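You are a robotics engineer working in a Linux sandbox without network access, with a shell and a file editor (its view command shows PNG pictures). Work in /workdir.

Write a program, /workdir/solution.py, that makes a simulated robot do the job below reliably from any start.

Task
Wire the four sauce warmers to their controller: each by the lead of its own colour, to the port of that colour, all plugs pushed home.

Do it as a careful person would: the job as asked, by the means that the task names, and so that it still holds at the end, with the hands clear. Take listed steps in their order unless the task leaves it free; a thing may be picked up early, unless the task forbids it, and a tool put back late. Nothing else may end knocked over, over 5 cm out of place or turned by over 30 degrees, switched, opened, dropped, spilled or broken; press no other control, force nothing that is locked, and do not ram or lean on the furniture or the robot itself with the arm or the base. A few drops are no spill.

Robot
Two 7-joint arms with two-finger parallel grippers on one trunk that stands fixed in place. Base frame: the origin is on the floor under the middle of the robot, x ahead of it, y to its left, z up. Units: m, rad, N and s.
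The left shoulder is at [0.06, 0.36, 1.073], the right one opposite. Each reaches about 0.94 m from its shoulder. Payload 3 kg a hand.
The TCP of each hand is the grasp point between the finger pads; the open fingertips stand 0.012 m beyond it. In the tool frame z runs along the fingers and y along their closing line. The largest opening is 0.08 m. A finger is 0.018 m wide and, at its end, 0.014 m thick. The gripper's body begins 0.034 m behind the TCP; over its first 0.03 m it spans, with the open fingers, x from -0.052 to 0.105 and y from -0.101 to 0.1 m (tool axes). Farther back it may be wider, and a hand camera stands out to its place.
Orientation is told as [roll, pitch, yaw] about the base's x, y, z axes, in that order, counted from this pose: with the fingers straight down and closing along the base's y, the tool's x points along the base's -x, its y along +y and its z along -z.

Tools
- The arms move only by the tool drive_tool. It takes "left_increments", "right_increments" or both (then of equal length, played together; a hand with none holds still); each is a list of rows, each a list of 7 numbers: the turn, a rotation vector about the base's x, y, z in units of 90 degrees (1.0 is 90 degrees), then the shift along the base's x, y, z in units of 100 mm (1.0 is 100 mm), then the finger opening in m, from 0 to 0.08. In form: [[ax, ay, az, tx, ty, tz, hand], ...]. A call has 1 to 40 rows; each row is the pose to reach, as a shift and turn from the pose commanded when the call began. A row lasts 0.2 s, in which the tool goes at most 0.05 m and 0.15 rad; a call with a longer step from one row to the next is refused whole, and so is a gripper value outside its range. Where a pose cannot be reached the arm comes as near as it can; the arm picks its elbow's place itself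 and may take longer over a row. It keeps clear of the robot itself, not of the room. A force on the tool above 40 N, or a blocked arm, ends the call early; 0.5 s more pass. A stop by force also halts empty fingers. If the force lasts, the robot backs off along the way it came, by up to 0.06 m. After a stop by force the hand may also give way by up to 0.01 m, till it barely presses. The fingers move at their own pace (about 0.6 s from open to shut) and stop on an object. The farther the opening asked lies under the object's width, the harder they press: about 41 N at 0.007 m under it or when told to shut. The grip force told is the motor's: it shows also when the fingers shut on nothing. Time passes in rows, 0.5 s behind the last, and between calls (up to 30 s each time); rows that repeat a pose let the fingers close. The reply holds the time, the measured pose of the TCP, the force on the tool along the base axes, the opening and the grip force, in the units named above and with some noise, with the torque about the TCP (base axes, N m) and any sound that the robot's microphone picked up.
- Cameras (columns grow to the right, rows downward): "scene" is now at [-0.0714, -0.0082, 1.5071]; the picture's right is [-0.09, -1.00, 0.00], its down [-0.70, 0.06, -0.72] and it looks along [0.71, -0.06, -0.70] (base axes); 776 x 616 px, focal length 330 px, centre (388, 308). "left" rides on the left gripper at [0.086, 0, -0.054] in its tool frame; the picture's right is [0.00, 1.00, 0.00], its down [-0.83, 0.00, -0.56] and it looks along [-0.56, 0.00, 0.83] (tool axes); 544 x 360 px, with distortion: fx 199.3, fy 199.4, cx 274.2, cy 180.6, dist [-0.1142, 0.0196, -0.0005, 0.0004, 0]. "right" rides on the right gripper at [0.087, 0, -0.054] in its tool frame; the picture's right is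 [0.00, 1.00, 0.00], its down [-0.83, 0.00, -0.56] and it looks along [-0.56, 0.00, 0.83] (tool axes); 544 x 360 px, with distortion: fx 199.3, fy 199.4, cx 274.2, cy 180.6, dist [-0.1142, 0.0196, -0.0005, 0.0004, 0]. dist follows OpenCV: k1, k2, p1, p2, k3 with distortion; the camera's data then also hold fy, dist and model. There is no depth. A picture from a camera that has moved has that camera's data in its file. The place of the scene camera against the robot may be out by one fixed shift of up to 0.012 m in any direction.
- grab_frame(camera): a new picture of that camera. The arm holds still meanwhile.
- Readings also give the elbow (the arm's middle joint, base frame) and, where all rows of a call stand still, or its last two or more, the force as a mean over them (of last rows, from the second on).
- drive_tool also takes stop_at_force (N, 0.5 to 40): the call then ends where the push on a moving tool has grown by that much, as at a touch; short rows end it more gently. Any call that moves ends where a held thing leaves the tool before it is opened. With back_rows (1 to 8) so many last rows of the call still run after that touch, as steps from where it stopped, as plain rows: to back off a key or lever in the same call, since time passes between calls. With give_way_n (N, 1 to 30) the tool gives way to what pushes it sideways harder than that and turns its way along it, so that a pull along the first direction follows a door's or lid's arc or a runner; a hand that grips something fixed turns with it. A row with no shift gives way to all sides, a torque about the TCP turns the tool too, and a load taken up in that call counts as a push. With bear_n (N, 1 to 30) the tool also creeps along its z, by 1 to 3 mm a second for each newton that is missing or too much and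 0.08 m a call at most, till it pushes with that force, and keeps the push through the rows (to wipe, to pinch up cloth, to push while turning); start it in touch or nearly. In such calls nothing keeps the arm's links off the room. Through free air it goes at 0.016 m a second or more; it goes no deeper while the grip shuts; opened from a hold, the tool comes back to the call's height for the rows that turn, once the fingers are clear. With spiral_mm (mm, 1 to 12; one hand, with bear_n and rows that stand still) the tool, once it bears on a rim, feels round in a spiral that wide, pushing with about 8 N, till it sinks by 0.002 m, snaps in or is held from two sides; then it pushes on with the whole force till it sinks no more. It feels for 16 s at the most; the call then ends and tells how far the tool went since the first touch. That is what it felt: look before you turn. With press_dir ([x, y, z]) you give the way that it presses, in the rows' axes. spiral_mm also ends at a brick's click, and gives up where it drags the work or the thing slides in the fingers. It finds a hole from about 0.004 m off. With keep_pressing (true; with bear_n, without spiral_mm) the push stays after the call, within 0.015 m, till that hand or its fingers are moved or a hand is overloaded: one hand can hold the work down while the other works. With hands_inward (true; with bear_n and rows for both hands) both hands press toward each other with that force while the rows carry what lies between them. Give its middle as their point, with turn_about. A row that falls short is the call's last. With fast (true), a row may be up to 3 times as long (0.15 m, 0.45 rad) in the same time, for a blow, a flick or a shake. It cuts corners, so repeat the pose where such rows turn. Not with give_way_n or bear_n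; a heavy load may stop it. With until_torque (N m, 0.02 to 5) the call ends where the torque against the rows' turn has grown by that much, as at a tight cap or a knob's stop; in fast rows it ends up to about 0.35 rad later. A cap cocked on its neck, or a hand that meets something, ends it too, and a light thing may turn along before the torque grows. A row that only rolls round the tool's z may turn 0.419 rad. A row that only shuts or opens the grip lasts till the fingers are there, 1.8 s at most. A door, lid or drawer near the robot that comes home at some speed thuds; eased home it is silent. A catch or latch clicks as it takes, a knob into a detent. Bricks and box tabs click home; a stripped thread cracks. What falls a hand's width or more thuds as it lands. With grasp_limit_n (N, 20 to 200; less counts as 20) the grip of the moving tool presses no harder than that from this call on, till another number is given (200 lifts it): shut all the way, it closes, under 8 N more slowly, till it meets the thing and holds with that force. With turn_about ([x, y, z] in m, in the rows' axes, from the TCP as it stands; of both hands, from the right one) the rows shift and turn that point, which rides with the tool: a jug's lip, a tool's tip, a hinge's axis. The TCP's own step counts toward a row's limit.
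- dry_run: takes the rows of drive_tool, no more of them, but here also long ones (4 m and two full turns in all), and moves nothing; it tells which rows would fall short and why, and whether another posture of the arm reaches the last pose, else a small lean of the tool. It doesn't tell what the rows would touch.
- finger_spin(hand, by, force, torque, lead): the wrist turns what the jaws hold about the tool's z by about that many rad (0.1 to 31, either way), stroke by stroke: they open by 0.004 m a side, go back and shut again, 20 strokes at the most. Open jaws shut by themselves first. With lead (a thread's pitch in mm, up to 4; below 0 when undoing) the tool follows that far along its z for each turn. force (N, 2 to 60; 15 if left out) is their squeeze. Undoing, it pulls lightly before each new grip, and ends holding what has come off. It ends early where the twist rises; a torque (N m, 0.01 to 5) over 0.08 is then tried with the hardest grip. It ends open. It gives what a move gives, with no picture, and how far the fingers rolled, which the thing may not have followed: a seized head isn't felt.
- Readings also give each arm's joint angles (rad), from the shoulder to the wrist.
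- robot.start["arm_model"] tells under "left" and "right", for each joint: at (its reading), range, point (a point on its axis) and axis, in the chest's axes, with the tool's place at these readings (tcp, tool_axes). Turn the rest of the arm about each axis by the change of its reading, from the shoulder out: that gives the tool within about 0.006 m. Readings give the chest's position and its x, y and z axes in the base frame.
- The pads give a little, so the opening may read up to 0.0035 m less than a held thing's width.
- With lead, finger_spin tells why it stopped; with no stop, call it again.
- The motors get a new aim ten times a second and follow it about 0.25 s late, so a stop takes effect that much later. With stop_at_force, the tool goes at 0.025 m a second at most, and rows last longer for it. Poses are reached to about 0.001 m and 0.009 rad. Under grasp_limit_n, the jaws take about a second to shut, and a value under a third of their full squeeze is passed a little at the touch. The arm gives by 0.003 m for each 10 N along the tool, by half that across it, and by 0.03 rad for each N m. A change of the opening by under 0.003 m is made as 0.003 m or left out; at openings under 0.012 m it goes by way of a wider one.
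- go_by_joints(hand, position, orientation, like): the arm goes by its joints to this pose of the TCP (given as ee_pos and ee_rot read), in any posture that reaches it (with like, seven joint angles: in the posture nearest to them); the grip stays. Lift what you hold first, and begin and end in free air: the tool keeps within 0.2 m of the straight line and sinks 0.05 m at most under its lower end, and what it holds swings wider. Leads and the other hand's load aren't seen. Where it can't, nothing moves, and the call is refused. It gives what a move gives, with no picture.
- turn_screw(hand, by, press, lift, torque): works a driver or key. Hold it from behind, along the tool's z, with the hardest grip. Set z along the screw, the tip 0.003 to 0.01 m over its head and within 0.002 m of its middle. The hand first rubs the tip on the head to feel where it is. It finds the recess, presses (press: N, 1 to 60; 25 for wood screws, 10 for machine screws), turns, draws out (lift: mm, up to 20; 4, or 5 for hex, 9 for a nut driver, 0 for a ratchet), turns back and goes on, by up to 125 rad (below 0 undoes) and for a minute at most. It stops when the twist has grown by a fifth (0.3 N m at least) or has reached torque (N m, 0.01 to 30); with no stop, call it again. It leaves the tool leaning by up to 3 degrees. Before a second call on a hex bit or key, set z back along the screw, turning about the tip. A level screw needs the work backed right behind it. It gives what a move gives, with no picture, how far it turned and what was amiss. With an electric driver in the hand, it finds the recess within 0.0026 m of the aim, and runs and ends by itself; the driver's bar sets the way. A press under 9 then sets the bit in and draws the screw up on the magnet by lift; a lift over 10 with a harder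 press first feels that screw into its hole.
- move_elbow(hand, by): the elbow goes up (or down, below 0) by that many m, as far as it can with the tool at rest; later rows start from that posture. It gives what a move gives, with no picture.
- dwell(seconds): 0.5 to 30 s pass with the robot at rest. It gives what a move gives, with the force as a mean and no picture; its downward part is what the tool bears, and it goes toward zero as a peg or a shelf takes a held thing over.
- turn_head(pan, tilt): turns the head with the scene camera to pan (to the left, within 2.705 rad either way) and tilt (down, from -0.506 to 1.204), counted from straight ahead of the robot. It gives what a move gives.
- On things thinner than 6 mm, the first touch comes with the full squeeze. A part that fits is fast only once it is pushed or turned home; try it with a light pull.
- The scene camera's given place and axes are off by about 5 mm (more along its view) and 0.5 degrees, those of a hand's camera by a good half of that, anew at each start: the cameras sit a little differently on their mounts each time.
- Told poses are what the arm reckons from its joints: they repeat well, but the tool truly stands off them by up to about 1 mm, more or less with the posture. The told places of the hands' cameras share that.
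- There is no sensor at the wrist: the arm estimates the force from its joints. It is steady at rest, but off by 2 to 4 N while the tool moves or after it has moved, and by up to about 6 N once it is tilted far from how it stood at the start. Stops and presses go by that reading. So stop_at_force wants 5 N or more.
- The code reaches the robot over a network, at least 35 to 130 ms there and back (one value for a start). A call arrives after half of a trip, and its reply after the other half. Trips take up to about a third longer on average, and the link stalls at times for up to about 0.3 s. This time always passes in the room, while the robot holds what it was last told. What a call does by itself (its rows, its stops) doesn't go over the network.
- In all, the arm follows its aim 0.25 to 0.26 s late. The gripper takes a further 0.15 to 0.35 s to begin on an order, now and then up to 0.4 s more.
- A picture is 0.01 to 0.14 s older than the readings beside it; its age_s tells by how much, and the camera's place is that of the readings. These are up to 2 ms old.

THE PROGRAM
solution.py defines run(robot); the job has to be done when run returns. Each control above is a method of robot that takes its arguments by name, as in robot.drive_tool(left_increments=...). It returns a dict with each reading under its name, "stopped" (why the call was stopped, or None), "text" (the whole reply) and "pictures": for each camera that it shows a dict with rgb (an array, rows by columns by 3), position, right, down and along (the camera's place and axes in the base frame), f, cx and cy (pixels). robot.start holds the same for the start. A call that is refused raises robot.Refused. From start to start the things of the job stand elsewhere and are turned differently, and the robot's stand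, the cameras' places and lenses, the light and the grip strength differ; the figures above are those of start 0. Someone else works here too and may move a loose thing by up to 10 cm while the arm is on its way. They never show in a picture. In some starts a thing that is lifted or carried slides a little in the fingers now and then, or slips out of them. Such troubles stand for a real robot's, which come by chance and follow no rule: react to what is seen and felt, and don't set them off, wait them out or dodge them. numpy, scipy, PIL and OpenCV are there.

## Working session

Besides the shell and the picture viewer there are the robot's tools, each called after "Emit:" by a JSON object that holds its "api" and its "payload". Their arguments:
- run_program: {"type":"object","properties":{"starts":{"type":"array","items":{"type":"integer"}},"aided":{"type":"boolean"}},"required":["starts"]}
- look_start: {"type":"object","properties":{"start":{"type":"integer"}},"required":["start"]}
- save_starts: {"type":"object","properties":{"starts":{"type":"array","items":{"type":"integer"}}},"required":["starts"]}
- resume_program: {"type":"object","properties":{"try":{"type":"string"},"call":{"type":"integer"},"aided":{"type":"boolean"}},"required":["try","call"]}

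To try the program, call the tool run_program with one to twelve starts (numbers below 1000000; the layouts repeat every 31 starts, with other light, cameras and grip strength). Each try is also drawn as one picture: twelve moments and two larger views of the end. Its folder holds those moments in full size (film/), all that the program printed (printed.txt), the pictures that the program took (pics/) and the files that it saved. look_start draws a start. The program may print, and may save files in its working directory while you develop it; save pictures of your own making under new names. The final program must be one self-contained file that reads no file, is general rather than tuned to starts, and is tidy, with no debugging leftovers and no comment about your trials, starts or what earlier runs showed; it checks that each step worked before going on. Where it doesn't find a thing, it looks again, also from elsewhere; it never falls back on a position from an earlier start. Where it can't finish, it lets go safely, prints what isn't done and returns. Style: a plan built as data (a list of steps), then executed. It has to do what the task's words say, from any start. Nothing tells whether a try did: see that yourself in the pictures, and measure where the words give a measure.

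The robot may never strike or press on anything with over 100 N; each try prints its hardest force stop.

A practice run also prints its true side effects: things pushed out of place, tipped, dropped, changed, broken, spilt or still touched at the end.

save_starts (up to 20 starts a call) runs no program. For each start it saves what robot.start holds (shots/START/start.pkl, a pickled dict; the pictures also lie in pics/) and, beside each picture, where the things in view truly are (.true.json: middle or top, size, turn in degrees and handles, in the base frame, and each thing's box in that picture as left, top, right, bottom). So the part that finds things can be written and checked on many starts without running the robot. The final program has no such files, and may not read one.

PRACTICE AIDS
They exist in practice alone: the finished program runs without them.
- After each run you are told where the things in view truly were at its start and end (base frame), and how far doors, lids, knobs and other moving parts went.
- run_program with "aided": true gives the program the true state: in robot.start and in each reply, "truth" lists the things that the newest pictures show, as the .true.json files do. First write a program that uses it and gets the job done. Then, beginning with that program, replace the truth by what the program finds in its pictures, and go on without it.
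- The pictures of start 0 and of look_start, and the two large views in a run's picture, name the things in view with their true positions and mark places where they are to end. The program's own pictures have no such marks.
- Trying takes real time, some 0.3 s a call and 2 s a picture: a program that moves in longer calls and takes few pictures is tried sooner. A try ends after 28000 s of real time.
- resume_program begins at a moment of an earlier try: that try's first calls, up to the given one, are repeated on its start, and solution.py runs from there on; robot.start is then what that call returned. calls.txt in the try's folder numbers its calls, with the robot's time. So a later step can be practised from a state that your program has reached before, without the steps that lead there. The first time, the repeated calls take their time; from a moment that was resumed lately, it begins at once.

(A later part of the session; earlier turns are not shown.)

```bash
cd /workdir/dev && cat p2_plugs.py p3_space.py
```

```text
# ---------------------------------------------------------------- plugs

@dataclass
class Plug:
    """A plug. Its origin is the middle of its body; x points along the pin."""
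    colour: str
    origin: np.ndarray
    yaw: float
    pitch: float = 0.0

    @property
    def place(self):
        return place_of([*self.origin, self.yaw, self.pitch])


def plug_outline(view, place, colour):
    """Those edges of a plug's rounded body that bound it in a view."""
    radius = 0.002
    half = np.array([PLUG_HALF_LENGTH, PLUG_HALF_WIDTH, PLUG_HALF_WIDTH]) - radius
    camera = carry(np.linalg.inv(place), view.camera[:3, 3])
    lead = grid(np.linspace(-0.04, -PLUG_HALF_LENGTH, 14), [0], [0]) - camera
    edges = Edges()
    for axis, signs in itertools.product(range(3), grid([1, -1], [1, -1])):
        corner = np.insert(signs, axis, 0)
        if np.sum((corner * camera > half)[corner != 0]) != 1:
            continue
        along = np.eye(3)[axis]
        for share in np.linspace(-0.9, 0.9, 9 if axis == 0 else 5):
            point = half * (corner + share * along)
            ray = (point - camera) / np.linalg.norm(point - camera)
            out = np.cross(along, ray)
            out *= np.sign(out @ corner) / np.linalg.norm(out)
            if np.linalg.norm(np.cross(lead, ray), axis=1).min() > 0.0022:
                edges.add(point + radius * out, along, -out, colour)
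    return edges


def fit_plug(views, plug, doubt, reaches=(4, 3, 2), masked=True):
    """Refine a plug on its outline. Returns it and the share of the outline that agrees."""
    state, agreeing = fit_edges(views, lambda view, place: plug_outline(view, place, plug.colour),
                                [*plug.origin, plug.yaw, plug.pitch], doubt, reaches, 18, masked)
    return Plug(plug.colour, state[:3], *state[3:]), agreeing


def plug_pattern(colour):
    """A body of the colour, wider than a lead, with the lead going on at one end only."""
    def points(xs, ys):
        return colour, grid(xs, ys, [PLUG_HALF_WIDTH])

    body = [points([-0.01, -0.003, 0.003, 0.01], [y]) for y in (-0.0045, 0.0, 0.0045)]
    beside = colour, grid([-0.02, -0.007, 0.007, 0.02], [-0.014, 0.014], [PLUG_HALF_WIDTH])

    def score(right, middle, left, off_body, tail, nose):
        filled = np.minimum(np.minimum(right, left), middle)
        return filled * (0.8 + 0.4 * (tail - nose)) - 0.6 * off_body

    return body + [beside, points([-0.019, -0.023, -0.027], [0.0]), points([0.019, 0.023, 0.027], [0.0])], score


def lead_end(view, plug):
    """Above zero where the picture shows the lead at the plug's tail, below where at its pin."""
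    shown = []
    for way in (-1, 1):
        fan = grid(way * np.array([0.020, 0.023, 0.026, 0.030, 0.035, 0.04]), np.linspace(-1, 1, 7), [0.0])
        fan[:, 1] *= 0.35 * (np.abs(fan[:, 0]) - 0.016)
        fan[:, 2] = -0.1 * (np.abs(fan[:, 0]) - 0.02)
        value, _ = view.look_up(plug.colour, carry(plug.place, fan))
        shown.append(value.reshape(-1, 7).max(1).mean())
    return shown[0] - shown[1]


def find_plugs(views, colour, area, table_z):
    """The plugs of a colour that lie on the table in an area, the surest first."""
    groups, score = plug_pattern(colour)
    matches = match_on_table(views, groups, score, area, 0.002, np.radians(np.arange(0, 360, 15)), table_z)
    fits = []
    for match, place, yaw in peaks(*matches, 0.008, 0.4, 8):
        rough = Plug(colour, place + PLUG_HALF_WIDTH * UP, yaw)
        seeing = [view for view in views if view.look_up(colour, rough.origin[None])[1][0]]
        if seeing:
            view = min(seeing, key=lambda view: np.linalg.norm(view.camera[:3, 3] - place))
            plug, agreeing = fit_plug([view], rough, [0.005, 0.005, 0.0003, 0.3, 0.01])
            if lead_end(view, plug) < 0:
                plug = replace(plug, yaw=wrap(plug.yaw + math.pi))
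            if agreeing > 0.5:
                fits.append((match + agreeing, plug))
    found = []
    for _, plug in sorted(fits, key=lambda fit: -fit[0]):
        if all(distance_from_plug(other, plug.origin) > 0.004 for other in found):
            found.append(plug)
    return found


def fit_held_plug(view, held):
    """The plug between the fingers, from a TCP that stands level at work; None if it isn't seen."""
    view = view.seen_from(Pose(np.zeros(3), 0.0).place)
    edges = plug_outline(view, held.place, held.colour)
    across = np.abs(np.array(edges.along)[:, 1]) > 0.5
    points, inward = np.array(edges.points)[across], 0.001 * np.array(edges.rise)[across]

    def contrast(plug):
        inside, outside = (view.look_up(held.colour, carry(plug.place, points + step))[0] for step in (inward, -inward))
        return np.mean(inside - outside) - 15 * abs(plug.origin[2] - held.origin[2]) - 0.3 * abs(plug.pitch - held.pitch)

    guesses = [Plug(held.colour, held.origin + up * UP, 0.0, held.pitch + pitch)
               for up, pitch in grid(np.linspace(-0.009, 0.009, 19), np.linspace(-0.42, 0.42, 15))]
    plug, agreeing = fit_plug([view], max(guesses, key=contrast), [0.001, 0.0015, 0.003, 0.005, 0.1], (3, 2), False)
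    return plug if agreeing > 0.5 else None


def measure_seat(views, box, colour):
    """How far the plug of a colour stands out of its socket on a box; None if there is none."""
    views = [view.seen_from(np.linalg.inv(box.place) @ view.tool) for view in views]
    y = box.offsets()[box.colours.index(colour)]
    fits = [fit_plug(views, Plug(colour, np.array([-PLUG_HALF_LENGTH - gap, y, 0.0]), 0.0),
                     [0.003, 0.0007, 0.0003, 0.04, 0.04], (3, 2)) for gap in (0.0, 0.004, 0.008)]
    plug, agreeing = max(fits, key=lambda fit: fit[1])
    return -plug.origin[0] - PLUG_HALF_LENGTH if agreeing > 0.5 else None


# ---------------------------------------------------------------- room for the hand

@dataclass(frozen=True)
class Pose:
    """A pose of the tool. Tilt swings the fingers ahead; roll turns it about the heading."""
    position: np.ndarray
    yaw: float
    tilt: float = TILT
    roll: float = 0.0

    @property
    def place(self):
        return frame(turned("ZXY", [self.yaw, self.roll, -self.tilt]) @ FINGERS_DOWN, self.position)

    def shifted(self, ahead=0.0, left=0.0, up=0.0):
        shift = ahead * heading(self.yaw) + left * leftward(self.yaw) + up * UP
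        return replace(self, position=self.position + shift)

    def at_height(self, z):
        return self.shifted(up=z - self.position[2])

    def steps_to(self, goal, stride, turn=0.13):
        """Evenly spaced poses up to the goal."""
        first, last = (np.array([*pose.position, pose.yaw, pose.tilt, pose.roll]) for pose in (self, goal))
        change = last - first
        count = math.ceil(max(np.linalg.norm(change[:3]) / stride, np.linalg.norm(change[3:]) / turn, 1))
        return [Pose(state[:3], *state[3:]) for state in np.linspace(first, last, count + 1)[1:]]


def hand_points():
    """Points over the gripper's body, its camera and the wrist, in the tool frame."""
    points = [grid([0.075, 0.093, 0.11], [-0.02, 0.0, 0.02], [-0.04, -0.06, -0.08])]
    for y in np.linspace(-0.102, 0.102, 21):
        front = np.interp(abs(y), [0.018, 0.102], [-0.052, -0.021])
        back = np.interp(abs(y), [0.03, 0.102], [0.032, 0.021])
        points.append(grid(np.linspace(front, back, 5), [y], [-0.034]))
        points.append(grid([front, back], [y], [-0.055, -0.075, -0.1]))
    for angle in np.arange(12) * math.pi / 6:
        points.append(grid([0.05 * math.cos(angle)], [0.05 * math.sin(angle)], [-0.11, -0.14]))
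    return np.vstack(points)


HAND_POINTS = hand_points()


def finger_points(opening):
    """Points over both fingers, in the tool frame."""
    tips = grid([-0.009, 0.009], opening / 2 + np.array([0.0, 0.014]), [FINGERTIP, 0.006, 0.0, -0.01])
    roots = grid([-0.011, 0.011], [opening / 2 + 0.027], [-0.024])
    one = np.vstack([tips, roots])
    return np.vstack([one, one * [1, -1, 1]])


def outside_by(excess):
    """Distance from a solid, given how far points lie beyond each of its bounds."""
    return np.linalg.norm(np.maximum(excess, 0), axis=-1) + np.minimum(excess.max(-1), 0)


def distance_from_box(box, points):
    local = carry(np.linalg.inv(box.place), points) + SOCKET_HEIGHT * UP
    depth, width = WARMER_SIZE if box.is_warmer else CONTROLLER_SIZE
    half = np.array([depth, width, BASE_HEIGHT]) / 2
    distance = outside_by(np.abs(local - half * [1, 0, 1]) - half)
    if box.is_warmer:
        from_axis = np.hypot(local[..., 0] - POT_SETBACK, local[..., 1])
        for radius, top in POT:
            distance = np.minimum(distance, outside_by(np.stack([from_axis - radius, local[..., 2] - top], -1)))
    return distance


def distance_from_plug(plug, points):
    local = carry(np.linalg.inv(plug.place), points)
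    return outside_by(np.abs(local) - [PLUG_TIP, PLUG_HALF_WIDTH, PLUG_HALF_WIDTH])


def plug_corners(plug):
    """Corner points round a plug, in the base frame."""
    return carry(plug.place, grid([-PLUG_TAIL, PLUG_TIP], [-0.008, 0.008], [-0.008, 0.008]))


def box_outlines(box):
    """Corner points of each convex part of a box, in the base frame."""
    depth, width = WARMER_SIZE if box.is_warmer else CONTROLLER_SIZE
    parts = [grid([0, depth], [-width / 2, width / 2], [0.004, BASE_HEIGHT])]
    if box.is_warmer:
        (radius, top), _ = POT
        ring = [heading(angle) * (radius + 0.004) + [POT_SETBACK, 0, 0] for angle in np.arange(12) * math.pi / 6]
        parts.append(np.vstack([ring + BASE_HEIGHT * UP, ring + top * UP]))
    return [carry(box.place, part - SOCKET_HEIGHT * UP) for part in parts]


def pose_holding(held, goal, roll=0.0):
    """The pose that brings a held plug level to where the goal is."""
    position = goal.origin - turned("ZXY", [goal.yaw, roll, held.pitch]) @ held.origin
    return Pose(position, goal.yaw, TILT - held.pitch, roll)
```

```bash
cd /workdir/dev && cat p4_arm.py p5_bench.py
```

```text
# ---------------------------------------------------------------- arms

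class Trouble(Exception):
    """Something didn't go as planned; the robot has to look again."""


class Arm:
    """One arm with its gripper and its camera."""

    def __init__(self, robot, hand):
        self.robot, self.hand, self.side = robot, hand, SIDE[hand]
        self.eye = Eye(robot.start, hand)
        self.pose = Pose(np.zeros(3), 0.0)
        self.read(robot.start)
        self.asked_opening = min(self.opening, 0.08)
        self.held = None            # the plug in the fingers, as fit_held_plug tells it

    def read(self, reply):
        tool = told_tool(reply, self.hand)
        yaw, roll, pitch = Rotation.from_matrix(tool[:3, :3] @ FINGERS_DOWN).as_euler("ZXY")
        self.pose = Pose(tool[:3, 3], self.pose.yaw + wrap(yaw - self.pose.yaw), -pitch, roll)
        self.opening = reply[self.hand + "_opening"]
        self.force = np.array(reply[self.hand + "_wrist_force"])

    def unwound(self, pose):
        """The same pose, with the count of turns that suits the wrist."""
        middle = -0.87 * self.side
        return replace(pose, yaw=middle + wrap(pose.yaw - middle))

    def spare_reach(self, pose):
        """Roughly how much farther the arm could stretch at this pose; below zero it falls short."""
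        if abs(self.unwound(pose).yaw + 0.87 * self.side) > 2.95:
            return -1.0
        along = pose.place[:3, 2]
        wrist = pose.position - 0.207 * along - SHOULDER * [1, self.side, 1]
        return 0.712 - math.hypot(wrist @ along, np.linalg.norm(np.cross(wrist, along)) - 0.088)

    def can_follow(self, corners):
        """Whether the arm could go through these poses from where it is."""
        corners = [self.unwound(pose) for pose in corners]
        poses = [pose for start, goal in zip([self.pose, *corners], corners) for pose in start.steps_to(goal, 0.3, 0.8)]
        try:
            reply = self.robot.dry_run(**self.rows(poses))
        except self.robot.Refused:
            return False
        return f"{self.hand} hand would fall short" not in reply

    def rows(self, poses):
        """The increments that lead from the present pose through these."""
        start = self.pose.place
        rows = []
        for pose in poses:
            turn = Rotation.from_matrix(pose.place[:3, :3] @ start[:3, :3].T).as_rotvec() / (math.pi / 2)
            shift = (pose.position - self.pose.position) / 0.1
            rows.append([float(value) for value in (*turn, *shift, self.asked_opening)])
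        return {self.hand + "_increments": rows}

    def drive(self, poses, **options):
        reply = self.robot.drive_tool(**self.rows(poses), **options)
        self.read(reply)
        return reply

    def path(self, corners, stride):
        poses = []
        for start, goal in zip([self.pose, *corners], corners):
            poses += start.steps_to(goal, stride) + [goal]
        return poses[:-1]

    def go(self, *corners, stride=0.04, opening=None):
        """Move through free air along straight legs; raises Trouble if it doesn't arrive."""
        if opening is not None:
            self.asked_opening = opening
        poses = self.path([self.unwound(pose) for pose in corners], stride)
        for first in range(0, len(poses), 20):
            batch = poses[first:first + 20]
            reply = self.drive(batch)
            if reply["stopped"]:
                raise Trouble(f"the {self.hand} arm was stopped: {reply['stopped']}")
            goal = batch[-1]
            if np.linalg.norm(self.pose.position - goal.position) > 0.006 or abs(self.pose.yaw - goal.yaw) > 0.06:
                raise Trouble(f"the {self.hand} arm fell short")

    def lower(self, depth, force=8.0):
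        """Go straight down gently; tells whether something was touched on the way."""
        count = max(1, math.ceil(depth / 0.004))
        reply = self.nudge([-UP * depth * (k + 1) / count for k in range(count)], stop_at_force=force)
        return bool(reply["stopped"])

    def nudge(self, shifts, **options):
        """Shift the aim as it stands, one row for each shift."""
        return self.drive([replace(self.pose, position=self.pose.position + shift) for shift in shifts], **options)

    def grip(self, opening):
        self.asked_opening = opening
        self.drive([self.pose] * 2)

    def look(self):
        picture = self.robot.grab_frame(camera=self.hand)["pictures"][self.hand]
        return View(picture, self.eye, self.opening)


# ---------------------------------------------------------------- the table

@dataclass(frozen=True)
class Socket:
    box: str
    colour: str

    def __str__(self):
        return f"the {self.colour} port" if self.box == CONTROLLER else f"the {self.colour} warmer"

    @property
    def partner(self):
        """The socket for the other end of the lead."""
        return Socket(self.colour if self.box == CONTROLLER else CONTROLLER, self.colour)


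class Bench:
    """What is known of the things on the table, and where that leaves room for a hand."""

    def __init__(self):
        self.table_z = BENCH_HEIGHT
        self.boxes = {}
        self.loose = []             # plugs that lie on the table
        self.filled = set()         # sockets with a plug in them
        self.home = set()           # those of them where it is fully in
        self.views = []             # of the whole table

    def plug_at(self, socket, gap=0.0):
        """A plug in line with a socket, a gap short of being home."""
        box = self.boxes[socket.box]
        origin = box.socket(socket.colour) - heading(box.yaw) * (PLUG_HALF_LENGTH + gap)
        return Plug(socket.colour, origin, box.yaw)

    def table_only(self, view):
        """The view without the boxes and the plugs that stick in them."""
        solids = [part for box in self.boxes.values() for part in box_outlines(box)]
        return view.without(solids + [plug_corners(self.plug_at(socket)) for socket in self.filled])

    def update_box(self, name, views, area=None):
        """Find a box again where it was, else in the area. Tells whether it was seen."""
        known = self.boxes.get(name)
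        if known is not None:
            box, agreeing = fit_box(views, replace(known, origin=self.at_height(known.origin, SOCKET_HEIGHT)),
                                    height_doubt=0.001)
            if agreeing > 0.5:
                self.boxes[name] = box
                return True
        box = area and find_box(views, name, area, self.table_z)
        if box:
            self.boxes[name] = replace(box, colours=known.colours) if known else box
        return bool(box)

    def update_plugs(self, views):
        """Find all loose plugs in front of the boxes."""
        views = [self.table_only(view) for view in views]
        fronts = np.array([box.origin for box in self.boxes.values()])
        area = (fronts[:, 0].min() - 0.32, fronts[:, 0].max() + 0.03,
                fronts[:, 1].min() - 0.25, fronts[:, 1].max() + 0.25)
        self.loose = []
        for colour in COLOURS:
            count = 2 - sum(socket.colour == colour for socket in self.filled)
            if count:
                self.loose += find_plugs(views, colour, area, self.table_z)[:count]

    def at_height(self, point, height):
        return np.array([point[0], point[1], self.table_z + height])

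    def nearest_box(self, point):
        return min(self.boxes.values(), key=lambda box: distance_from_box(box, point))

    def room(self, poses, opening, apart_from=None):
        """The least distance of the hand from the boxes and from the plugs that stick in them."""
        hand = np.vstack([HAND_POINTS, finger_points(opening)])
        points = np.vstack([carry(pose.place, hand) for pose in poses])
        gaps = [distance_from_box(box, points).min() for box in self.boxes.values()]
        gaps += [distance_from_plug(self.plug_at(socket), points).min() for socket in self.filled - {apart_from}]
        body = min(carry(pose.place, HAND_POINTS)[:, 2].min() for pose in poses)
        return min([body - self.table_z - 0.003, *gaps])

    def room_from_loose(self, pose, opening, plug):
        """The least distance of the hand from the loose plugs other than this one."""
        points = carry(pose.place, np.vstack([HAND_POINTS, finger_points(opening)]))
        return min((distance_from_plug(other, points).min() for other in self.others(plug)), default=1.0)

    def others(self, plug):
        return [other for other in self.loose
                if other.colour != plug.colour or np.linalg.norm(other.origin - plug.origin) > 0.012]

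    def clutter(self, points, colours, views=None):
        """How far leads of these colours cover each of the points; what is hidden counts a little."""
        covered, seen = 0.0, False
        for view, colour in itertools.product(views or self.views, colours):
            value, visible = view.look_up(colour, points)
            covered, seen = np.maximum(covered, value * visible), seen | visible
        return np.where(seen, covered, 0.2)

    def free_places(self, ideal, colour, yaws):
        """Places for a plug in front of the boxes, the best first."""
        patch = grid(np.linspace(-0.02, 0.025, 16), np.linspace(-0.03, 0.03, 21), [-0.004])
        line = self.boxes[CONTROLLER].origin[0]
        places = []
        for x, y, yaw in grid(line - np.linspace(0.07, 0.15, 7), ideal[1] + np.linspace(-0.12, 0.12, 17), yaws):
            plug = Plug(colour, self.at_height((x, y), PLUG_HALF_WIDTH), yaw)
            covered = self.clutter(carry(plug.place, patch), set(COLOURS) - {colour}).mean()
            near = min((np.linalg.norm(other.origin - plug.origin) for other in self.loose), default=1.0)
            cost = (np.linalg.norm((plug.origin - ideal)[:2]) + 0.05 * abs(yaw - yaws[0])
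                    + 1.5 * covered + 5 * max(0.0, 0.06 - near))
            places.append((cost, plug))
        return [plug for _, plug in sorted(places, key=lambda place: place[0])]

    def route(self, start, goal, opening, lowest):
        """Corners of a way that rises, crosses clear of the boxes, and comes down at the goal."""
        for height, detour in itertools.product((0.07, 0.095, 0.125, 0.165), (0.0, 0.05)):
            if height >= lowest:
                z = max(self.table_z + height, min(start.position[2], goal.position[2]))
                first, last = (pose.at_height(max(z, pose.position[2])) for pose in (start, goal))
                state = (np.array([*first.position, first.yaw, first.tilt, first.roll])
                         + [*last.position, last.yaw, last.tilt, last.roll]) / 2
                legs = [first, Pose(state[:3] - [detour, 0, 0], *state[3:]), last] if detour else [first, last]
                poses = [pose for a, b in zip(legs, legs[1:]) for pose in a.steps_to(b, 0.015, 0.1)]
                if self.room(poses, opening) > 0.012:
                    break
        return legs + [goal]

    def grasp_for(self, plug, view=None):
        """The best pose for taking a plug off the table, or None if there is no room for the hand."""
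        options = []
        for back, turn in grid([0.003, 0.0, 0.006], [0.0, 0.15, -0.15, 0.3, -0.3]):
            z = max(plug.origin[2], self.table_z + PLUG_HALF_WIDTH) + 0.0092
            pose = Pose(plug.origin - back * heading(plug.yaw), plug.yaw + turn).at_height(z)
            room = self.room([pose], FINGER_GAP)
            if room > 0.003 and self.room_from_loose(pose, FINGER_GAP, plug) > 0.001:
                cost = abs(turn) + 30 * abs(back - 0.003) + 50 * max(0.0, 0.008 - room)
                options.append((cost, pose))
        return min(options, key=lambda option: option[0], default=(0, None))[1]

    def rake_for(self, plug):
        """Where shut fingers come down behind a plug to draw it into the open, and how far they go."""
        box = self.nearest_box(plug.origin)
        fingers, options = finger_points(0.0), []
        for turn, along, tilt, roll in grid([0.0, 0.25, -0.25, 0.5, -0.5], [-0.011, -0.02, 0.0],
                                            [TILT, 0.38], [0.0, 0.17, -0.17, 0.34, -0.34]):
            pose = Pose(plug.origin + along * heading(plug.yaw), box.yaw + turn, tilt, roll)
            pose = pose.shifted(0.01, up=self.table_z + 0.003 - carry(pose.place, fingers)[:, 2].min())
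            while distance_from_plug(plug, carry(pose.place, fingers)).min() < 0.0025:
                pose = pose.shifted(0.001)
            room = min(self.room([pose], 0.0), self.room_from_loose(pose, 0.0, plug) + 0.002)
            slant = abs(math.cos(plug.yaw - pose.yaw))
            cost = (0.4 * abs(turn) + 0.7 * slant + 15 * abs(along + 0.011) + 2 * (tilt - TILT) + abs(roll)
                    + 200 * max(0.0, 0.004 - room))
            options.append((cost, pose))
        pose = min(options, key=lambda option: option[0])[1]
        for way in np.arange(0.02, 0.13, 0.005):
            grasp = Pose(self.at_height(plug.origin - way * heading(pose.yaw), 0.0157), plug.yaw)
            if self.room([grasp.shifted(-0.003)], FINGER_GAP) > 0.008:
                break
        return pose, way + 0.004

    def in_the_way(self, plug, yaw, way):
        """The loose plug that this one would come too near on its way back from the boxes, if any."""
        track = plug.origin - np.outer(np.linspace(0, way, 8), heading(yaw))
        near = [other for other in self.others(plug) if distance_from_plug(other, track).min() < 0.028]
        return min(near, key=lambda other: other.origin[0], default=None)
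```

```bash
cd /workdir/dev && cat p6_job.py x_log.py x_tail.py
```

```text
# ---------------------------------------------------------------- the job

class Job:
    """The robot's skills. Each checks what it did and raises Trouble if it went wrong."""

    def __init__(self, robot):
        self.arms = [Arm(robot, hand) for hand in HANDS]
        self.bench = Bench()

    # -------- getting about

    def travel(self, arm, goal, opening=None):
        """Go to a pose over the boxes' heads, with the other arm out of the way."""
        for other in self.arms:
            if other is not arm:
                self.park(other)
        self.cross(arm, goal, opening)

    def cross(self, arm, goal, opening=None):
        goal = arm.unwound(goal)
        if arm.held:
            arm.go(*self.bench.route(arm.pose, goal, 2 * PLUG_HALF_WIDTH, 0.07), stride=0.025)
        else:
            first, *rest = self.bench.route(arm.pose, goal, max(arm.opening, opening or 0.0), 0.12)
            if first.position[2] > arm.pose.position[2] + 0.005:
                arm.go(first, stride=0.03)
            arm.go(*rest, opening=opening)

    def park(self, arm):
        rest = Pose(self.bench.at_height((0.47, 0.42 * arm.side), 0.27), 0.0, 0.0)
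        if np.linalg.norm(arm.pose.position - rest.position) > 0.02:
            self.cross(arm, rest)

    # -------- looking

    def overlook(self, arm, shift=(0.0, 0.0, 0.0)):
        """Bring a hand high over its half of the table."""
        self.cross(arm, Pose(self.bench.at_height((0.6, 0.2 * arm.side), 0.24) + shift, 0.0, 0.0), 0.08)

    def calibrate(self):
        """Learn each hand camera's colour cast and its true place on the tool."""
        for arm in self.arms:
            for shift in VANTAGE_SHIFTS:
                self.overlook(arm, np.array(shift) * [1, arm.side, 1])
                arm.go(replace(arm.pose, tilt=-0.3))
                views = [arm.look()]
                arm.grip(0.035)
                views.append(arm.look())
                mount = calibrate_mount(views)
                if mount is not None:
                    arm.eye.mount = mount
                    break
            self.overlook(arm)
            arm.eye.cast = measure_cast(arm.look(), self.bench.table_z)

    def survey(self, colour=None):
        """Find the boxes and the loose plugs; looks from elsewhere while any are missing."""
        bench, views = self.bench, []
        for shift in VANTAGE_SHIFTS:
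            for arm in sorted(self.arms, key=lambda arm: arm.pose.position[2]):
                self.overlook(arm, np.array(shift) * [1, arm.side, 1])
                views.append(arm.look())
            bench.views = views[-2:]
            for name in (CONTROLLER, *COLOURS):
                bench.update_box(name, bench.views, (0.6, 1.05, -0.65, 0.65))
            if len(bench.boxes) <= len(COLOURS):
                continue
            bench.update_plugs(views)
            if colour is None or any(plug.colour == colour for plug in bench.loose):
                return
        raise Trouble(f"found no loose {colour} plug" if len(bench.boxes) > len(COLOURS) else "not all boxes were found")

    def feel_table(self):
        """Measure the table's height with a light touch on a bare spot."""
        bench = self.bench
        front = bench.boxes[CONTROLLER].origin
        place = bench.free_places(front - [0.12, 0, 0], None, [0.0])[0]
        pose = Pose(bench.at_height(place.origin, 0.032), 0.0)
        arm = max(self.arms, key=lambda arm: arm.spare_reach(pose))
        self.travel(arm, pose, 0.0)
        if not arm.lower(0.035, 6.0):
            raise Trouble("the table wasn't felt")
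        bench.table_z = carry(arm.pose.place, finger_points(0.0))[:, 2].min()

    def look_closely(self, arm, plug):
        """Find a loose plug again from near by, with the boxes and plugs round it."""
        bench = self.bench
        self.travel(arm, Pose(bench.at_height(plug.origin, 0.125), 0.0, 0.05).shifted(-0.05), 0.08)
        view = arm.look()
        for name, box in list(bench.boxes.items()):
            if distance_from_box(box, plug.origin) < 0.16:
                bench.update_box(name, [view])
        view = bench.table_only(view)
        for colour in {other.colour for other in bench.loose if np.linalg.norm(other.origin - plug.origin) < 0.1}:
            for seen in find_plugs([view], colour, around(plug.origin, 0.11), bench.table_z)[:2]:
                bench.loose = bench.others(seen) + [seen]
                if colour == plug.colour and np.linalg.norm(seen.origin - plug.origin) < 0.02:
                    plug, view.plug = seen, seen
        if not hasattr(view, "plug"):
            raise Trouble(f"the {plug.colour} plug isn't where it was")
        return plug, view

    def inspect(self, socket):
        """Look at a socket from near by and note whether its plug is home."""
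        bench = self.bench
        plug = bench.plug_at(socket)
        pose = Pose(bench.at_height(plug.origin, 0.125), plug.yaw, 0.1).shifted(-0.03)
        arm = min(self.arms, key=lambda arm: np.linalg.norm(arm.pose.position - pose.position) + (arm.spare_reach(pose) < 0))
        self.travel(arm, pose, 0.08)
        view = arm.look()
        if not bench.update_box(socket.box, [view], around(plug.origin, 0.13)):
            raise Trouble(f"{socket} isn't in sight")
        gap = measure_seat([view], bench.boxes[socket.box], socket.colour)
        note('seat', socket, gap)
        (bench.filled.discard if gap is None else bench.filled.add)(socket)
        (bench.home.add if gap is not None and gap < 0.003 else bench.home.discard)(socket)

    # -------- moving plugs on the table

    def rake(self, arm, pose, way):
        """Draw a plug away from the boxes with shut fingers."""
        self.travel(arm, pose.shifted(up=0.045), 0.0)
        arm.lower(arm.pose.position[2] - pose.position[2])
        short = arm.pose.position[2] - pose.position[2]
        if short < 0.006:
            arm.go(arm.pose.shifted(-way), stride=0.012)
        arm.go(arm.pose.shifted(0.004), arm.pose.shifted(0.004, up=0.04), stride=0.02)
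        if short >= 0.006:
            raise Trouble("the fingers didn't get behind the plug")

    def pick_up(self, arm, plug, grasp, side_view):
        """Take a plug by the sides of its body."""
        bench = self.bench
        self.travel(arm, grasp.shifted(up=0.04), FINGER_GAP)
        view = arm.look()
        plug, agreeing = fit_plug([side_view, view], plug, [0.003, 0.003, 0.002, 0.15, 0.08])
        note('hover', plug, agreeing)
        grasp = bench.grasp_for(plug)
        if agreeing < 0.45 or grasp is None:
            raise Trouble(f"the {plug.colour} plug can't be taken as it lies")
        arm.go(grasp.shifted(up=0.022), stride=0.015)
        arm.lower(arm.pose.position[2] - grasp.position[2])
        if arm.pose.position[2] > grasp.position[2] + 0.0055:
            raise Trouble("the fingers met something beside the plug")
        arm.grip(0.0)
        if not 0.0105 < arm.opening < 0.0145:
            arm.grip(FINGER_GAP)
            raise Trouble(f"the fingers didn't shut on the {plug.colour} plug")
        offset = turned("z", -arm.pose.yaw) @ (plug.origin - arm.pose.position)
        arm.held = Plug(plug.colour, offset * [1, 0, 1], 0.0, plug.pitch)
        bench.loose = bench.others(plug)
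        self.check_hold(arm, arm.look())

    def check_hold(self, arm, view):
        """See how the plug sits in the fingers now."""
        held = fit_held_plug(view, arm.held) if arm.opening > 0.009 else None
        note('held', arm.held, '->', held)
        if held is None:
            raise Trouble(f"the {arm.held.colour} plug isn't properly in the fingers")
        arm.held = held

    def put_down(self, arm, ideal, taker):
        """Lay the held plug on a free place near the ideal one, where the taker can get it."""
        bench = self.bench
        level = replace(arm.held, pitch=0.0)
        for place in bench.free_places(ideal, arm.held.colour, [0.0, 0.4, -0.4]):
            pose = pose_holding(level, place)
            if min(arm.spare_reach(pose), taker.spare_reach(pose) - 0.015) > 0 and bench.room([pose], FINGER_GAP) > 0.012:
                break
        else:
            raise Trouble("there is no free place for the plug")
        note('put', place)
        self.travel(arm, pose.shifted(up=0.02))
        self.let_go(arm)

    def let_go(self, arm):
        """Lower the hand to the table and open it."""
        arm.lower(arm.pose.position[2] - self.bench.table_z - 0.0155, 6.0)
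        arm.grip(FINGER_GAP)
        arm.held = None
        arm.go(arm.pose.shifted(up=0.04), stride=0.02)

    # -------- plugging in

    def roll_for(self, socket, held):
        """The roll about the plug that leaves the hand most room at a socket, if it needs any."""
        def cost(roll):
            poses = [pose_holding(held, self.bench.plug_at(socket, gap), roll) for gap in (0.001, 0.02, 0.04)]
            return abs(roll) + 200 * max(0.0, 0.003 - self.bench.room(poses, 2 * PLUG_HALF_WIDTH, socket))

        return min(np.linspace(-0.6, 0.6, 13), key=cost)

    def line_up(self, arm, socket):
        """Bring the held plug in front of a socket and measure both in one picture."""
        bench = self.bench
        for _ in range(4):
            roll = self.roll_for(socket, arm.held)
            aim = bench.plug_at(socket, 0.035)
            pose = pose_holding(arm.held, aim, roll)
            if np.linalg.norm(pose.position - arm.pose.position) > 0.045:
                self.travel(arm, pose.shifted(up=0.025))
            arm.go(pose, stride=0.012)
            view = arm.look()
            self.check_hold(arm, view)
            view = view.without([plug_corners(aim)])
            if not bench.update_box(socket.box, [view], around(aim.origin, 0.15)):
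                raise Trouble(f"{socket} isn't in sight")
            note('box', bench.boxes[socket.box])
            if np.linalg.norm(bench.plug_at(socket, 0.035).origin - aim.origin) < 0.012:
                return roll
        raise Trouble(f"{socket} doesn't keep its place")

    def push_home(self, arm, yaw, stroke):
        """Push the held plug along its axis till it snaps in. Tells whether it did."""
        way = heading(yaw)
        reply = arm.nudge([way * depth for depth in np.linspace(0, stroke, math.ceil(stroke / 0.0015) + 1)[1:]])
        for _ in range(5):
            if "snap" in reply["text"] or reply["stopped"] or -arm.force @ way > 32:
                break
            reply = arm.nudge([way * 0.001, way * 0.002, way * 0.002])
        if not reply["stopped"]:
            arm.nudge([way * min(0.0, 0.00017 * (arm.force @ way))] * 2)
        return "snap" in reply["text"]

    def plug_in(self, arm, socket):
        bench = self.bench
        for _ in range(3):
            roll = self.line_up(arm, socket)
            arm.go(pose_holding(arm.held, bench.plug_at(socket, PIN_LENGTH + 0.004), roll), stride=0.01)
            if self.push_home(arm, bench.boxes[socket.box].yaw, PIN_LENGTH + 0.006):
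                break
            note('NO SNAP'); arm.look()
            arm.go(arm.pose.shifted(-0.025), stride=0.005)
        else:
            raise Trouble(f"the plug doesn't go into {socket}")
        arm.grip(0.022)
        arm.held = None
        bench.filled.add(socket)
        arm.go(arm.pose.shifted(up=0.04), stride=0.02)
        self.inspect(socket)

    # -------- deciding what to do next

    def plug_for(self, socket):
        """Of the lead's loose plugs, the one that keeps the lead from crossing itself."""
        bench = self.bench
        plugs = [plug for plug in bench.loose if plug.colour == socket.colour]
        ahead = sum(heading(plug.yaw) for plug in plugs)
        left = np.cross(UP, ahead)
        side = np.sign((bench.plug_at(socket).origin - bench.plug_at(socket.partner).origin)[1])
        return max(plugs, key=lambda plug: side * plug.origin @ left)

    def serving(self, socket):
        """The arms that reach a socket."""
        pose = Pose(self.bench.plug_at(socket, 0.003).origin + 0.009 * UP, self.bench.boxes[socket.box].yaw)
        arms = sorted(self.arms, key=lambda arm: -arm.spare_reach(pose))
        return arms[:1] + [arm for arm in arms[1:] if arm.spare_reach(pose) > 0.005]

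    def advance(self, plug, socket, to_socket=True):
        """Do one thing that brings a plug nearer to a socket: rake, hand over or plug in."""
        bench = self.bench
        serving = self.serving(socket)
        rough = Pose(bench.at_height(plug.origin, 0.016), plug.yaw)
        able = [arm for arm in serving if arm.spare_reach(rough) > 0.005]
        arm = max(able or self.arms, key=lambda arm: arm.spare_reach(rough))
        plug, view = self.look_closely(arm, plug)
        grasp = bench.grasp_for(plug)
        note('advance', plug, socket, arm.hand, [a.hand for a in serving], grasp)
        if grasp is None:
            pose, way = bench.rake_for(plug)
            blocker = bench.in_the_way(plug, pose.yaw, way)
            note('rake', pose, way, bench.room([pose], 0.0), 'blocker', blocker)
            if blocker and to_socket:
                other = socket.partner if blocker.colour == plug.colour else Socket(CONTROLLER, blocker.colour)
                return self.advance(blocker, other, False)
            return self.rake(max([arm, *self.arms], key=lambda arm: arm.spare_reach(pose) > 0.005), pose, way)
        if not arm.can_follow([grasp.shifted(up=0.11), grasp]):
            arm = next(other for other in self.arms if other is not arm)
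            note('other arm')
        self.pick_up(arm, plug, grasp, view)
        if to_socket and arm in serving:
            return self.plug_in(arm, socket)
        target = bench.plug_at(socket).origin
        ideal = np.array([bench.boxes[CONTROLLER].origin[0] - 0.11, np.clip(target[1], -0.13, 0.13), 0.0])
        self.put_down(arm, ideal, serving[0])

    def recover(self):
        """Free the hands after trouble."""
        for arm in self.arms:
            try:
                if arm.held and arm.opening > 0.009:
                    self.put_down(arm, arm.pose.position - [0.08, 0, 0], arm)
            except Trouble:
                self.let_go(arm)
            arm.held = None

    def connect(self, socket):
        """Get a plug of its colour home in a socket."""
        for _ in range(8):
            if socket in self.bench.home:
                return
            try:
                self.survey(socket.colour)
                self.advance(self.plug_for(socket), socket)
            except Trouble as trouble:
                note('TROUBLE', socket, trouble)
                self.recover()
        if socket not in self.bench.home:
            raise Trouble(f"no plug is home in {socket}")

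    def stand_clear(self):
        for arm in self.arms:
            self.park(arm)


VANTAGE_SHIFTS = (0.0, 0.0, 0.0), (-0.05, 0.09, -0.04), (0.04, -0.07, -0.05)


def wiring_plan(job):
    """The steps, side by side and from the controller outward, so that long leads lie on top."""
    middle = job.bench.boxes[CONTROLLER].origin[1]
    offsets = {colour: job.bench.boxes[colour].origin[1] - middle for colour in COLOURS}
    colours = sorted(COLOURS, key=lambda colour: (offsets[colour] > 0, abs(offsets[colour])))
    sockets = [Socket(box, colour) for colour in colours for box in (CONTROLLER, colour)]
    return [(job.connect, socket) for socket in sockets] + [(job.inspect, socket) for socket in sockets]


def execute(plan):
    for action, *arguments in plan:
        try:
            note('STEP', action.__name__, *arguments)
            action(*arguments)
        except Trouble as trouble:
            print("Trouble:", trouble)


def run(robot):
    job = Job(robot)
    execute([(job.calibrate,), (job.survey,), (job.feel_table,)])
    note('table', job.bench.table_z)
    execute(wiring_plan(job))
    execute([(job.stand_clear,)])
    print("home:", len(job.bench.home))


# ---- dev only
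import pickle, time
_LOG = open('log.txt', 'a')
np.set_printoptions(precision=4, suppress=True, linewidth=200)
def log(*a): print(*a, file=_LOG, flush=True)
class Spy:
    def __init__(s, r): s.r = r; s.start = r.start; s.Refused = r.Refused; s.n = 0; s.calls = 0; s.truth = r.start.get('truth'); s.last = dict(r.start); s.tag = ''
    def __getattr__(s, name):
        def call(**kw):
            t = time.time(); rep = getattr(s.r, name)(**kw); s.calls += 1
            s.truth = rep.get('truth', s.truth)
            if name == 'grab_frame':
                s.n += 1; pickle.dump({**s.last, **rep, 'cam': kw['camera']}, open(f'p{s.n:03d}_{s.tag}_{kw["camera"]}.pkl', 'wb'))
                log(f'  #{s.calls} pic {s.n} {kw["camera"]}')
            elif name == 'dry_run': log(f'  #{s.calls} dry', [k for k in rep if 'short' in k], '%.1fs' % (time.time() - t))
            else:
                s.last.update(rep)
                for h in HANDS:
                    if h + '_increments' in kw or kw.get('hand') == h:
                        extra = [l for l in rep['text'].split('\n') if 'joints allow' not in l and not l.startswith(('left_', 'right_', 'clock', 'chest', 'head', 'truth'))]
                        log(f"  #{s.calls} [{rep['clock']:.1f} {time.time()-t:.0f}s] {h[0]}{len(kw.get(h+'_increments',[]))}", rep[h+'_ee_pos'], rep[h+'_ee_rot'], 'F', rep[h+'_wrist_force'], 'op', rep[h+'_opening'], {k: v for k, v in kw.items() if 'incr' not in k} or '', rep['stopped'] or '', extra or '')
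            return rep
        return call
def tplugs(spy, c): return [np.array(t['centre']) for t in spy.truth or [] if t['name'] == c + ' plug']
def _fmt(a):
    if isinstance(a, Plug): return f"{a.colour}{np.round(a.origin*1000,1)} y{math.degrees(a.yaw):.0f} p{math.degrees(a.pitch):.1f}"
    if isinstance(a, Box): return f"{np.round(a.origin*1000,1)} y{math.degrees(a.yaw):.1f}"
    if isinstance(a, Pose): return f"P{np.round(a.position*1000)} y{math.degrees(a.yaw):.0f} t{a.tilt:.2f} r{a.roll:.2f}"
    if isinstance(a, float): return f"{a:.4f}"
    return str(a)
def note(*a):
    log(*map(_fmt, a))
    if _SPY.truth:
        for x in a:
            if isinstance(x, Plug) and x.origin[2] > .5 and a[0] in ('hover', 'advance'):
                P = tplugs(_SPY, x.colour)
                if P: log('      err', np.round((x.origin - min(P, key=lambda p: np.linalg.norm(p - x.origin))) * 1000, 1)); break
_run = run
def run(robot):
    global _SPY
    _SPY = Spy(robot)
    try: _run(_SPY)
    except Exception:
        import traceback; log(traceback.format_exc()); print(traceback.format_exc()[-400:])
```

```bash
cd /workdir/dev; cat t_common.py seq.py mont.py t_held_data.py; ls; ls ../runs
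```

```text
import sys,pickle,glob,time,json; sys.path.insert(0,'/workdir/dev')
for _f in ('p0_head','p1_vision','p2_plugs','p3_space'):
    try: exec(compile(open(f'/workdir/dev/{_f}.py').read(),_f,'exec'))
    except FileNotFoundError: pass
from mont import mont
A=np.array
np.set_printoptions(precision=1,suppress=True,linewidth=200)
STARTS=[0,1,3,5,7,10,13,17,20,23,28,29]
def rd(f): return pickle.load(open(f,'rb'))
def mkview(d,eyes): return View(d['pictures'][d['cam']],eyes[d['cam']],d[d['cam']+'_opening'])
def session(s):
    st=rd(f'/workdir/shots/{s}/start.pkl'); eyes={h:Eye(st,h) for h in HANDS}
    D={f.split('/')[-1][:-4]:rd(f) for f in sorted(glob.glob(f'/workdir/runs/009_start{s}/p0*.pkl'))}
    for h in HANDS:
        ov=[d for k,d in D.items() if 'over' in k and d['cam']==h][0]
        eyes[h].cast=measure_cast(mkview(ov,eyes),.74)
        m=calibrate_mount([mkview(d,eyes) for k,d in D.items() if '_cal_' in k and d['cam']==h][:2])
        if m is None: print('cal failed',s,h)
        else: eyes[h].mount=m
    T={}
    for d in list(D.values())[::-1]:
        for t in d['truth']: T[t['name'] if 'plug' not in t['name'] else (t['name'],round(t['centre'][0]*50),round(t['centre'][1]*50))]=t
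    return eyes,D,T
NAMES={'red':'gravy warmer','yellow':'curry warmer','green':'pesto warmer','blue':'cream warmer','controller':'warmer controller'}
def truebox(t):
    a=math.radians(t['yaw']+90); c=A(t['centre'])-heading(a)*t['size'][1]/2; c[2]=.7742; return c,a

def layout(s):
    T={}
    for f in glob.glob(f'/workdir/shots/{s}/pics/*.true.json'):
        j=json.load(open(f)); j=j if isinstance(j,list) else j.get('things',j)
        for t in j: T[(t['name'],tuple(t['centre']))]=t
    T=list(T.values()); boxes={}; plugs=[]
    for c,n in NAMES.items():
        for t in T:
            if t['name']==n: boxes[c]=Box((c,) if c!='controller' else ('yellow','red','blue','green'),*truebox(t))
    for c in COLOURS:
        P=[A(t['centre']) for t in T if t['name']==c+' plug']; L=[A(t['centre']) for t in T if t['name']==c+' lead']
        if len(P)==2:
            d=P[0]-P[1]; n=A([d[1],-d[0],0]); n*=np.sign(n@(P[0]-L[0]))
            plugs+=[Plug(c,p,math.atan2(n[1],n[0])) for p in sorted(P,key=lambda p:p[0])]
    return boxes,plugs
def eyes_of(f):
    import os
    E={}
    for h,(a,b,c) in rd((f if os.path.isdir(f) else os.path.dirname(f))+'/eyes.pkl').items():
        e=Eye.__new__(Eye); e.told_mount,e.mount,e.cast=a,b,c; E[h]=e
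    return E
def full_layout(s):
    B,P=rd('/workdir/dev/layouts.pkl')[s]
    return {c:Box(*b) for c,b in B.items()},[Plug(*p) for p in P]
BGR={'red':(220,40,40),'yellow':(220,170,0),'green':(30,150,60),'blue':(40,80,230),'controller':(60,60,60)}
def draw_layout(boxes,plugs,sc=330,cable=True):
    im=np.full((int(.58*sc),int(1.12*sc),3),235,np.uint8)
    px=lambda p:np.round(np.stack([(.56-A(p)[...,1])*sc,(1.04-A(p)[...,0])*sc],-1)*16).astype(np.int32)
    for c,b in boxes.items():
        d,w=WARMER_SIZE if b.is_warmer else CONTROLLER_SIZE
        cv2.fillPoly(im,[px(carry(b.place,[[0,-w/2,0],[0,w/2,0],[d,w/2,0],[d,-w/2,0]]))],tuple(int(.5*k+110) for k in BGR[c]),cv2.LINE_AA,4)
    for p in plugs:
        cv2.fillPoly(im,[px(carry(p.place,[[-.0135,-.0065,0],[-.0135,.0065,0],[.0135,.0065,0],[.0235,0,0],[.0135,-.0065,0]]))],BGR[p.colour],cv2.LINE_AA,4)
        if cable: cv2.polylines(im,[px(carry(p.place,[[0,0,0],[-.27,0,0]]))],False,BGR[p.colour],1,cv2.LINE_AA,4)
    cv2.rectangle(im,(0,0),(im.shape[1]-1,im.shape[0]-1),(0,0,0))
    return im
# python3 seq.py rundir [first last cols] : top views of each survey
from t_common import *
import re,os
run='/workdir/runs/'+sys.argv[1]
lo,hi=(int(sys.argv[2]),int(sys.argv[3])) if len(sys.argv)>3 else (0,9999)
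N=int(sys.argv[4]) if len(sys.argv)>4 else 12
fs=[f for f in sorted(glob.glob(run+'/p[0-9]*.pkl')) if lo<=int(re.findall(r'/p(\d+)',f)[0])<=hi]
res=.00175
X,Y=np.meshgrid(np.arange(.93,.43,-res),np.arange(.55,-.55,-res),indexing='ij'); P=np.dstack([X,Y,0*X+.744])
cur={}; out=[]; lab=[]; last=None
for f in fs:
    d=rd(f); h=d['cam']
    if h=='scene': continue
    pos=d[h+'_ee_pos']
    if abs(pos[2]-.98)>.015 or abs(d[h+'_ee_rot'][1])>.1: continue
    v=View.__new__(View); v.picture=d['pictures'][h]; v.camera=picture_frame(v.picture)
    uv=v.project(P).astype(np.float32); cur[h]=cv2.remap(v.picture['rgb'],uv[...,0],uv[...,1],cv2.INTER_CUBIC)
    if len(cur)==2:
        im=np.where((Y>0)[...,None],cur['left'],cur['right']); cur={}
        small=cv2.GaussianBlur(im[100:260].astype(np.float32),(0,0),1.5); small=small[...,0]-small[...,2]+abs(small[...,0]-small[...,1])
        if last is None or np.mean(abs(small-last)>25)>.002: out.append(im); lab.append(os.path.basename(f)[:4]+' t=%.0f'%d['clock'])
        last=small
print(len(out),lab)
mont(out[:N],3,'/workdir/dev/a.png',lab[:N])
import sys,pickle,cv2,numpy as np
def mont(ims,cols,out,labels=None,scale=1):
    h=max(i.shape[0] for i in ims); w=max(i.shape[1] for i in ims); L=[]
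    for k,i in enumerate(ims):
        c=np.zeros((h,w,3),np.uint8); c[:i.shape[0],:i.shape[1]]=i
        if scale!=1: c=cv2.resize(c,None,fx=scale,fy=scale,interpolation=cv2.INTER_CUBIC if scale>1 else cv2.INTER_AREA)
        if labels: cv2.putText(c,str(labels[k]),(3,14),0,.45,(255,255,255),1)
        L.append(c)
    while len(L)%cols: L.append(L[0]*0)
    cv2.imwrite(out,np.vstack([np.hstack(L[i:i+cols]) for i in range(0,len(L),cols)])[...,::-1])
if __name__=='__main__':
    cols=int(sys.argv[1]); sc=float(sys.argv[2]); ims=[]
    for f in sys.argv[3:]:
        d=pickle.load(open(f,'rb')); im=d['pictures'][d['cam']]['rgb']
        ims.append(im[::-1,::-1] if d['cam']!='scene' else cv2.resize(im,(454,360)))
    mont(ims,cols,'/workdir/dev/a.png',[f.split('/')[-1] for f in sys.argv[3:]],sc)
# collect held-plug pictures with truth
from t_common import *
import re,os
out=[]
for run in sorted(glob.glob('/workdir/runs/01[2-9]_start*')+glob.glob('/workdir/runs/0[2-9]*_start*')):
    fs=sorted(glob.glob(run+'/p[0-9]*.pkl'))
    if len(fs)<7: continue
    s=int(run.split('start')[1])
    D=[rd(f) for f in fs[:12]]
    eyes={}
    for h in HANDS:
        mine=[d for d in D if d['cam']==h]
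        e=Eye({**mine[0],'pictures':{h:mine[0]['pictures'][h]}},h); eyes[h]=e
        m=calibrate_mount([mkview(d,eyes) for d in mine[:2]])
        if m is not None: e.mount=m
        e.cast=measure_cast(mkview(mine[2],eyes),.74)
    pickle.dump({h:(e.told_mount,e.mount,e.cast) for h,e in eyes.items()},open(run+'/eyes.pkl','wb'))
    for f in fs:
        d=rd(f); h=d['cam']
        if h=='scene' or not .0105<d[h+'_opening']<.0135 or not d.get('truth'): continue
        tool=told_tool(d,h)
        P=[t for t in d['truth'] if 'plug' in t['name'] and np.linalg.norm(A(t['centre'])-tool[:3,3])<.02]
        if P: out.append((f,P[0]))
pickle.dump(out,open('held.pkl','wb')); print(len(out))
a.png
b.png
base.py
build.sh
e1.py
e2.py
e3.py
e4.py
e5.py
e6.py
e_over.py
e_push.py
geo.py
held.pkl
layouts.pkl
ls_truth.py
m0.png
m1.png
m2.png
m3.png
mk.sh
mont.py
mounts.pkl
p0_head.py
p1_vision.py
p2_plugs.py
p3_space.py
p4_arm.py
p5_bench.py
p6_job.py
seq.py
t1.py
t2.py
t3.py
t4.py
t5.py
t6.py
t7.py
t8.py
t_common.py
t_held_data.py
t_held_show.py
t_layouts.py
top.py
x_log.py
x_tail.py
002_start1
004_start2
005_start2
006_start2
007_start2
008_start2
009_start0
009_start1
009_start10
009_start13
009_start17
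009_start20
009_start23
009_start28
009_start29
009_start3
009_start5
009_start7
010_start2
011_start15
011_start25
011_start6
011_start9
012_start0
012_start2
012_start20
012_start3
013_start0
013_start1
013_start10
013_start2
013_start20
013_start3
013_start4
013_start5
013_start7
013_start8
014_start11
014_start12
014_start14
014_start16
014_start18
014_start19
014_start21
014_start22
014_start24
014_start26
014_start4
014_start8
```

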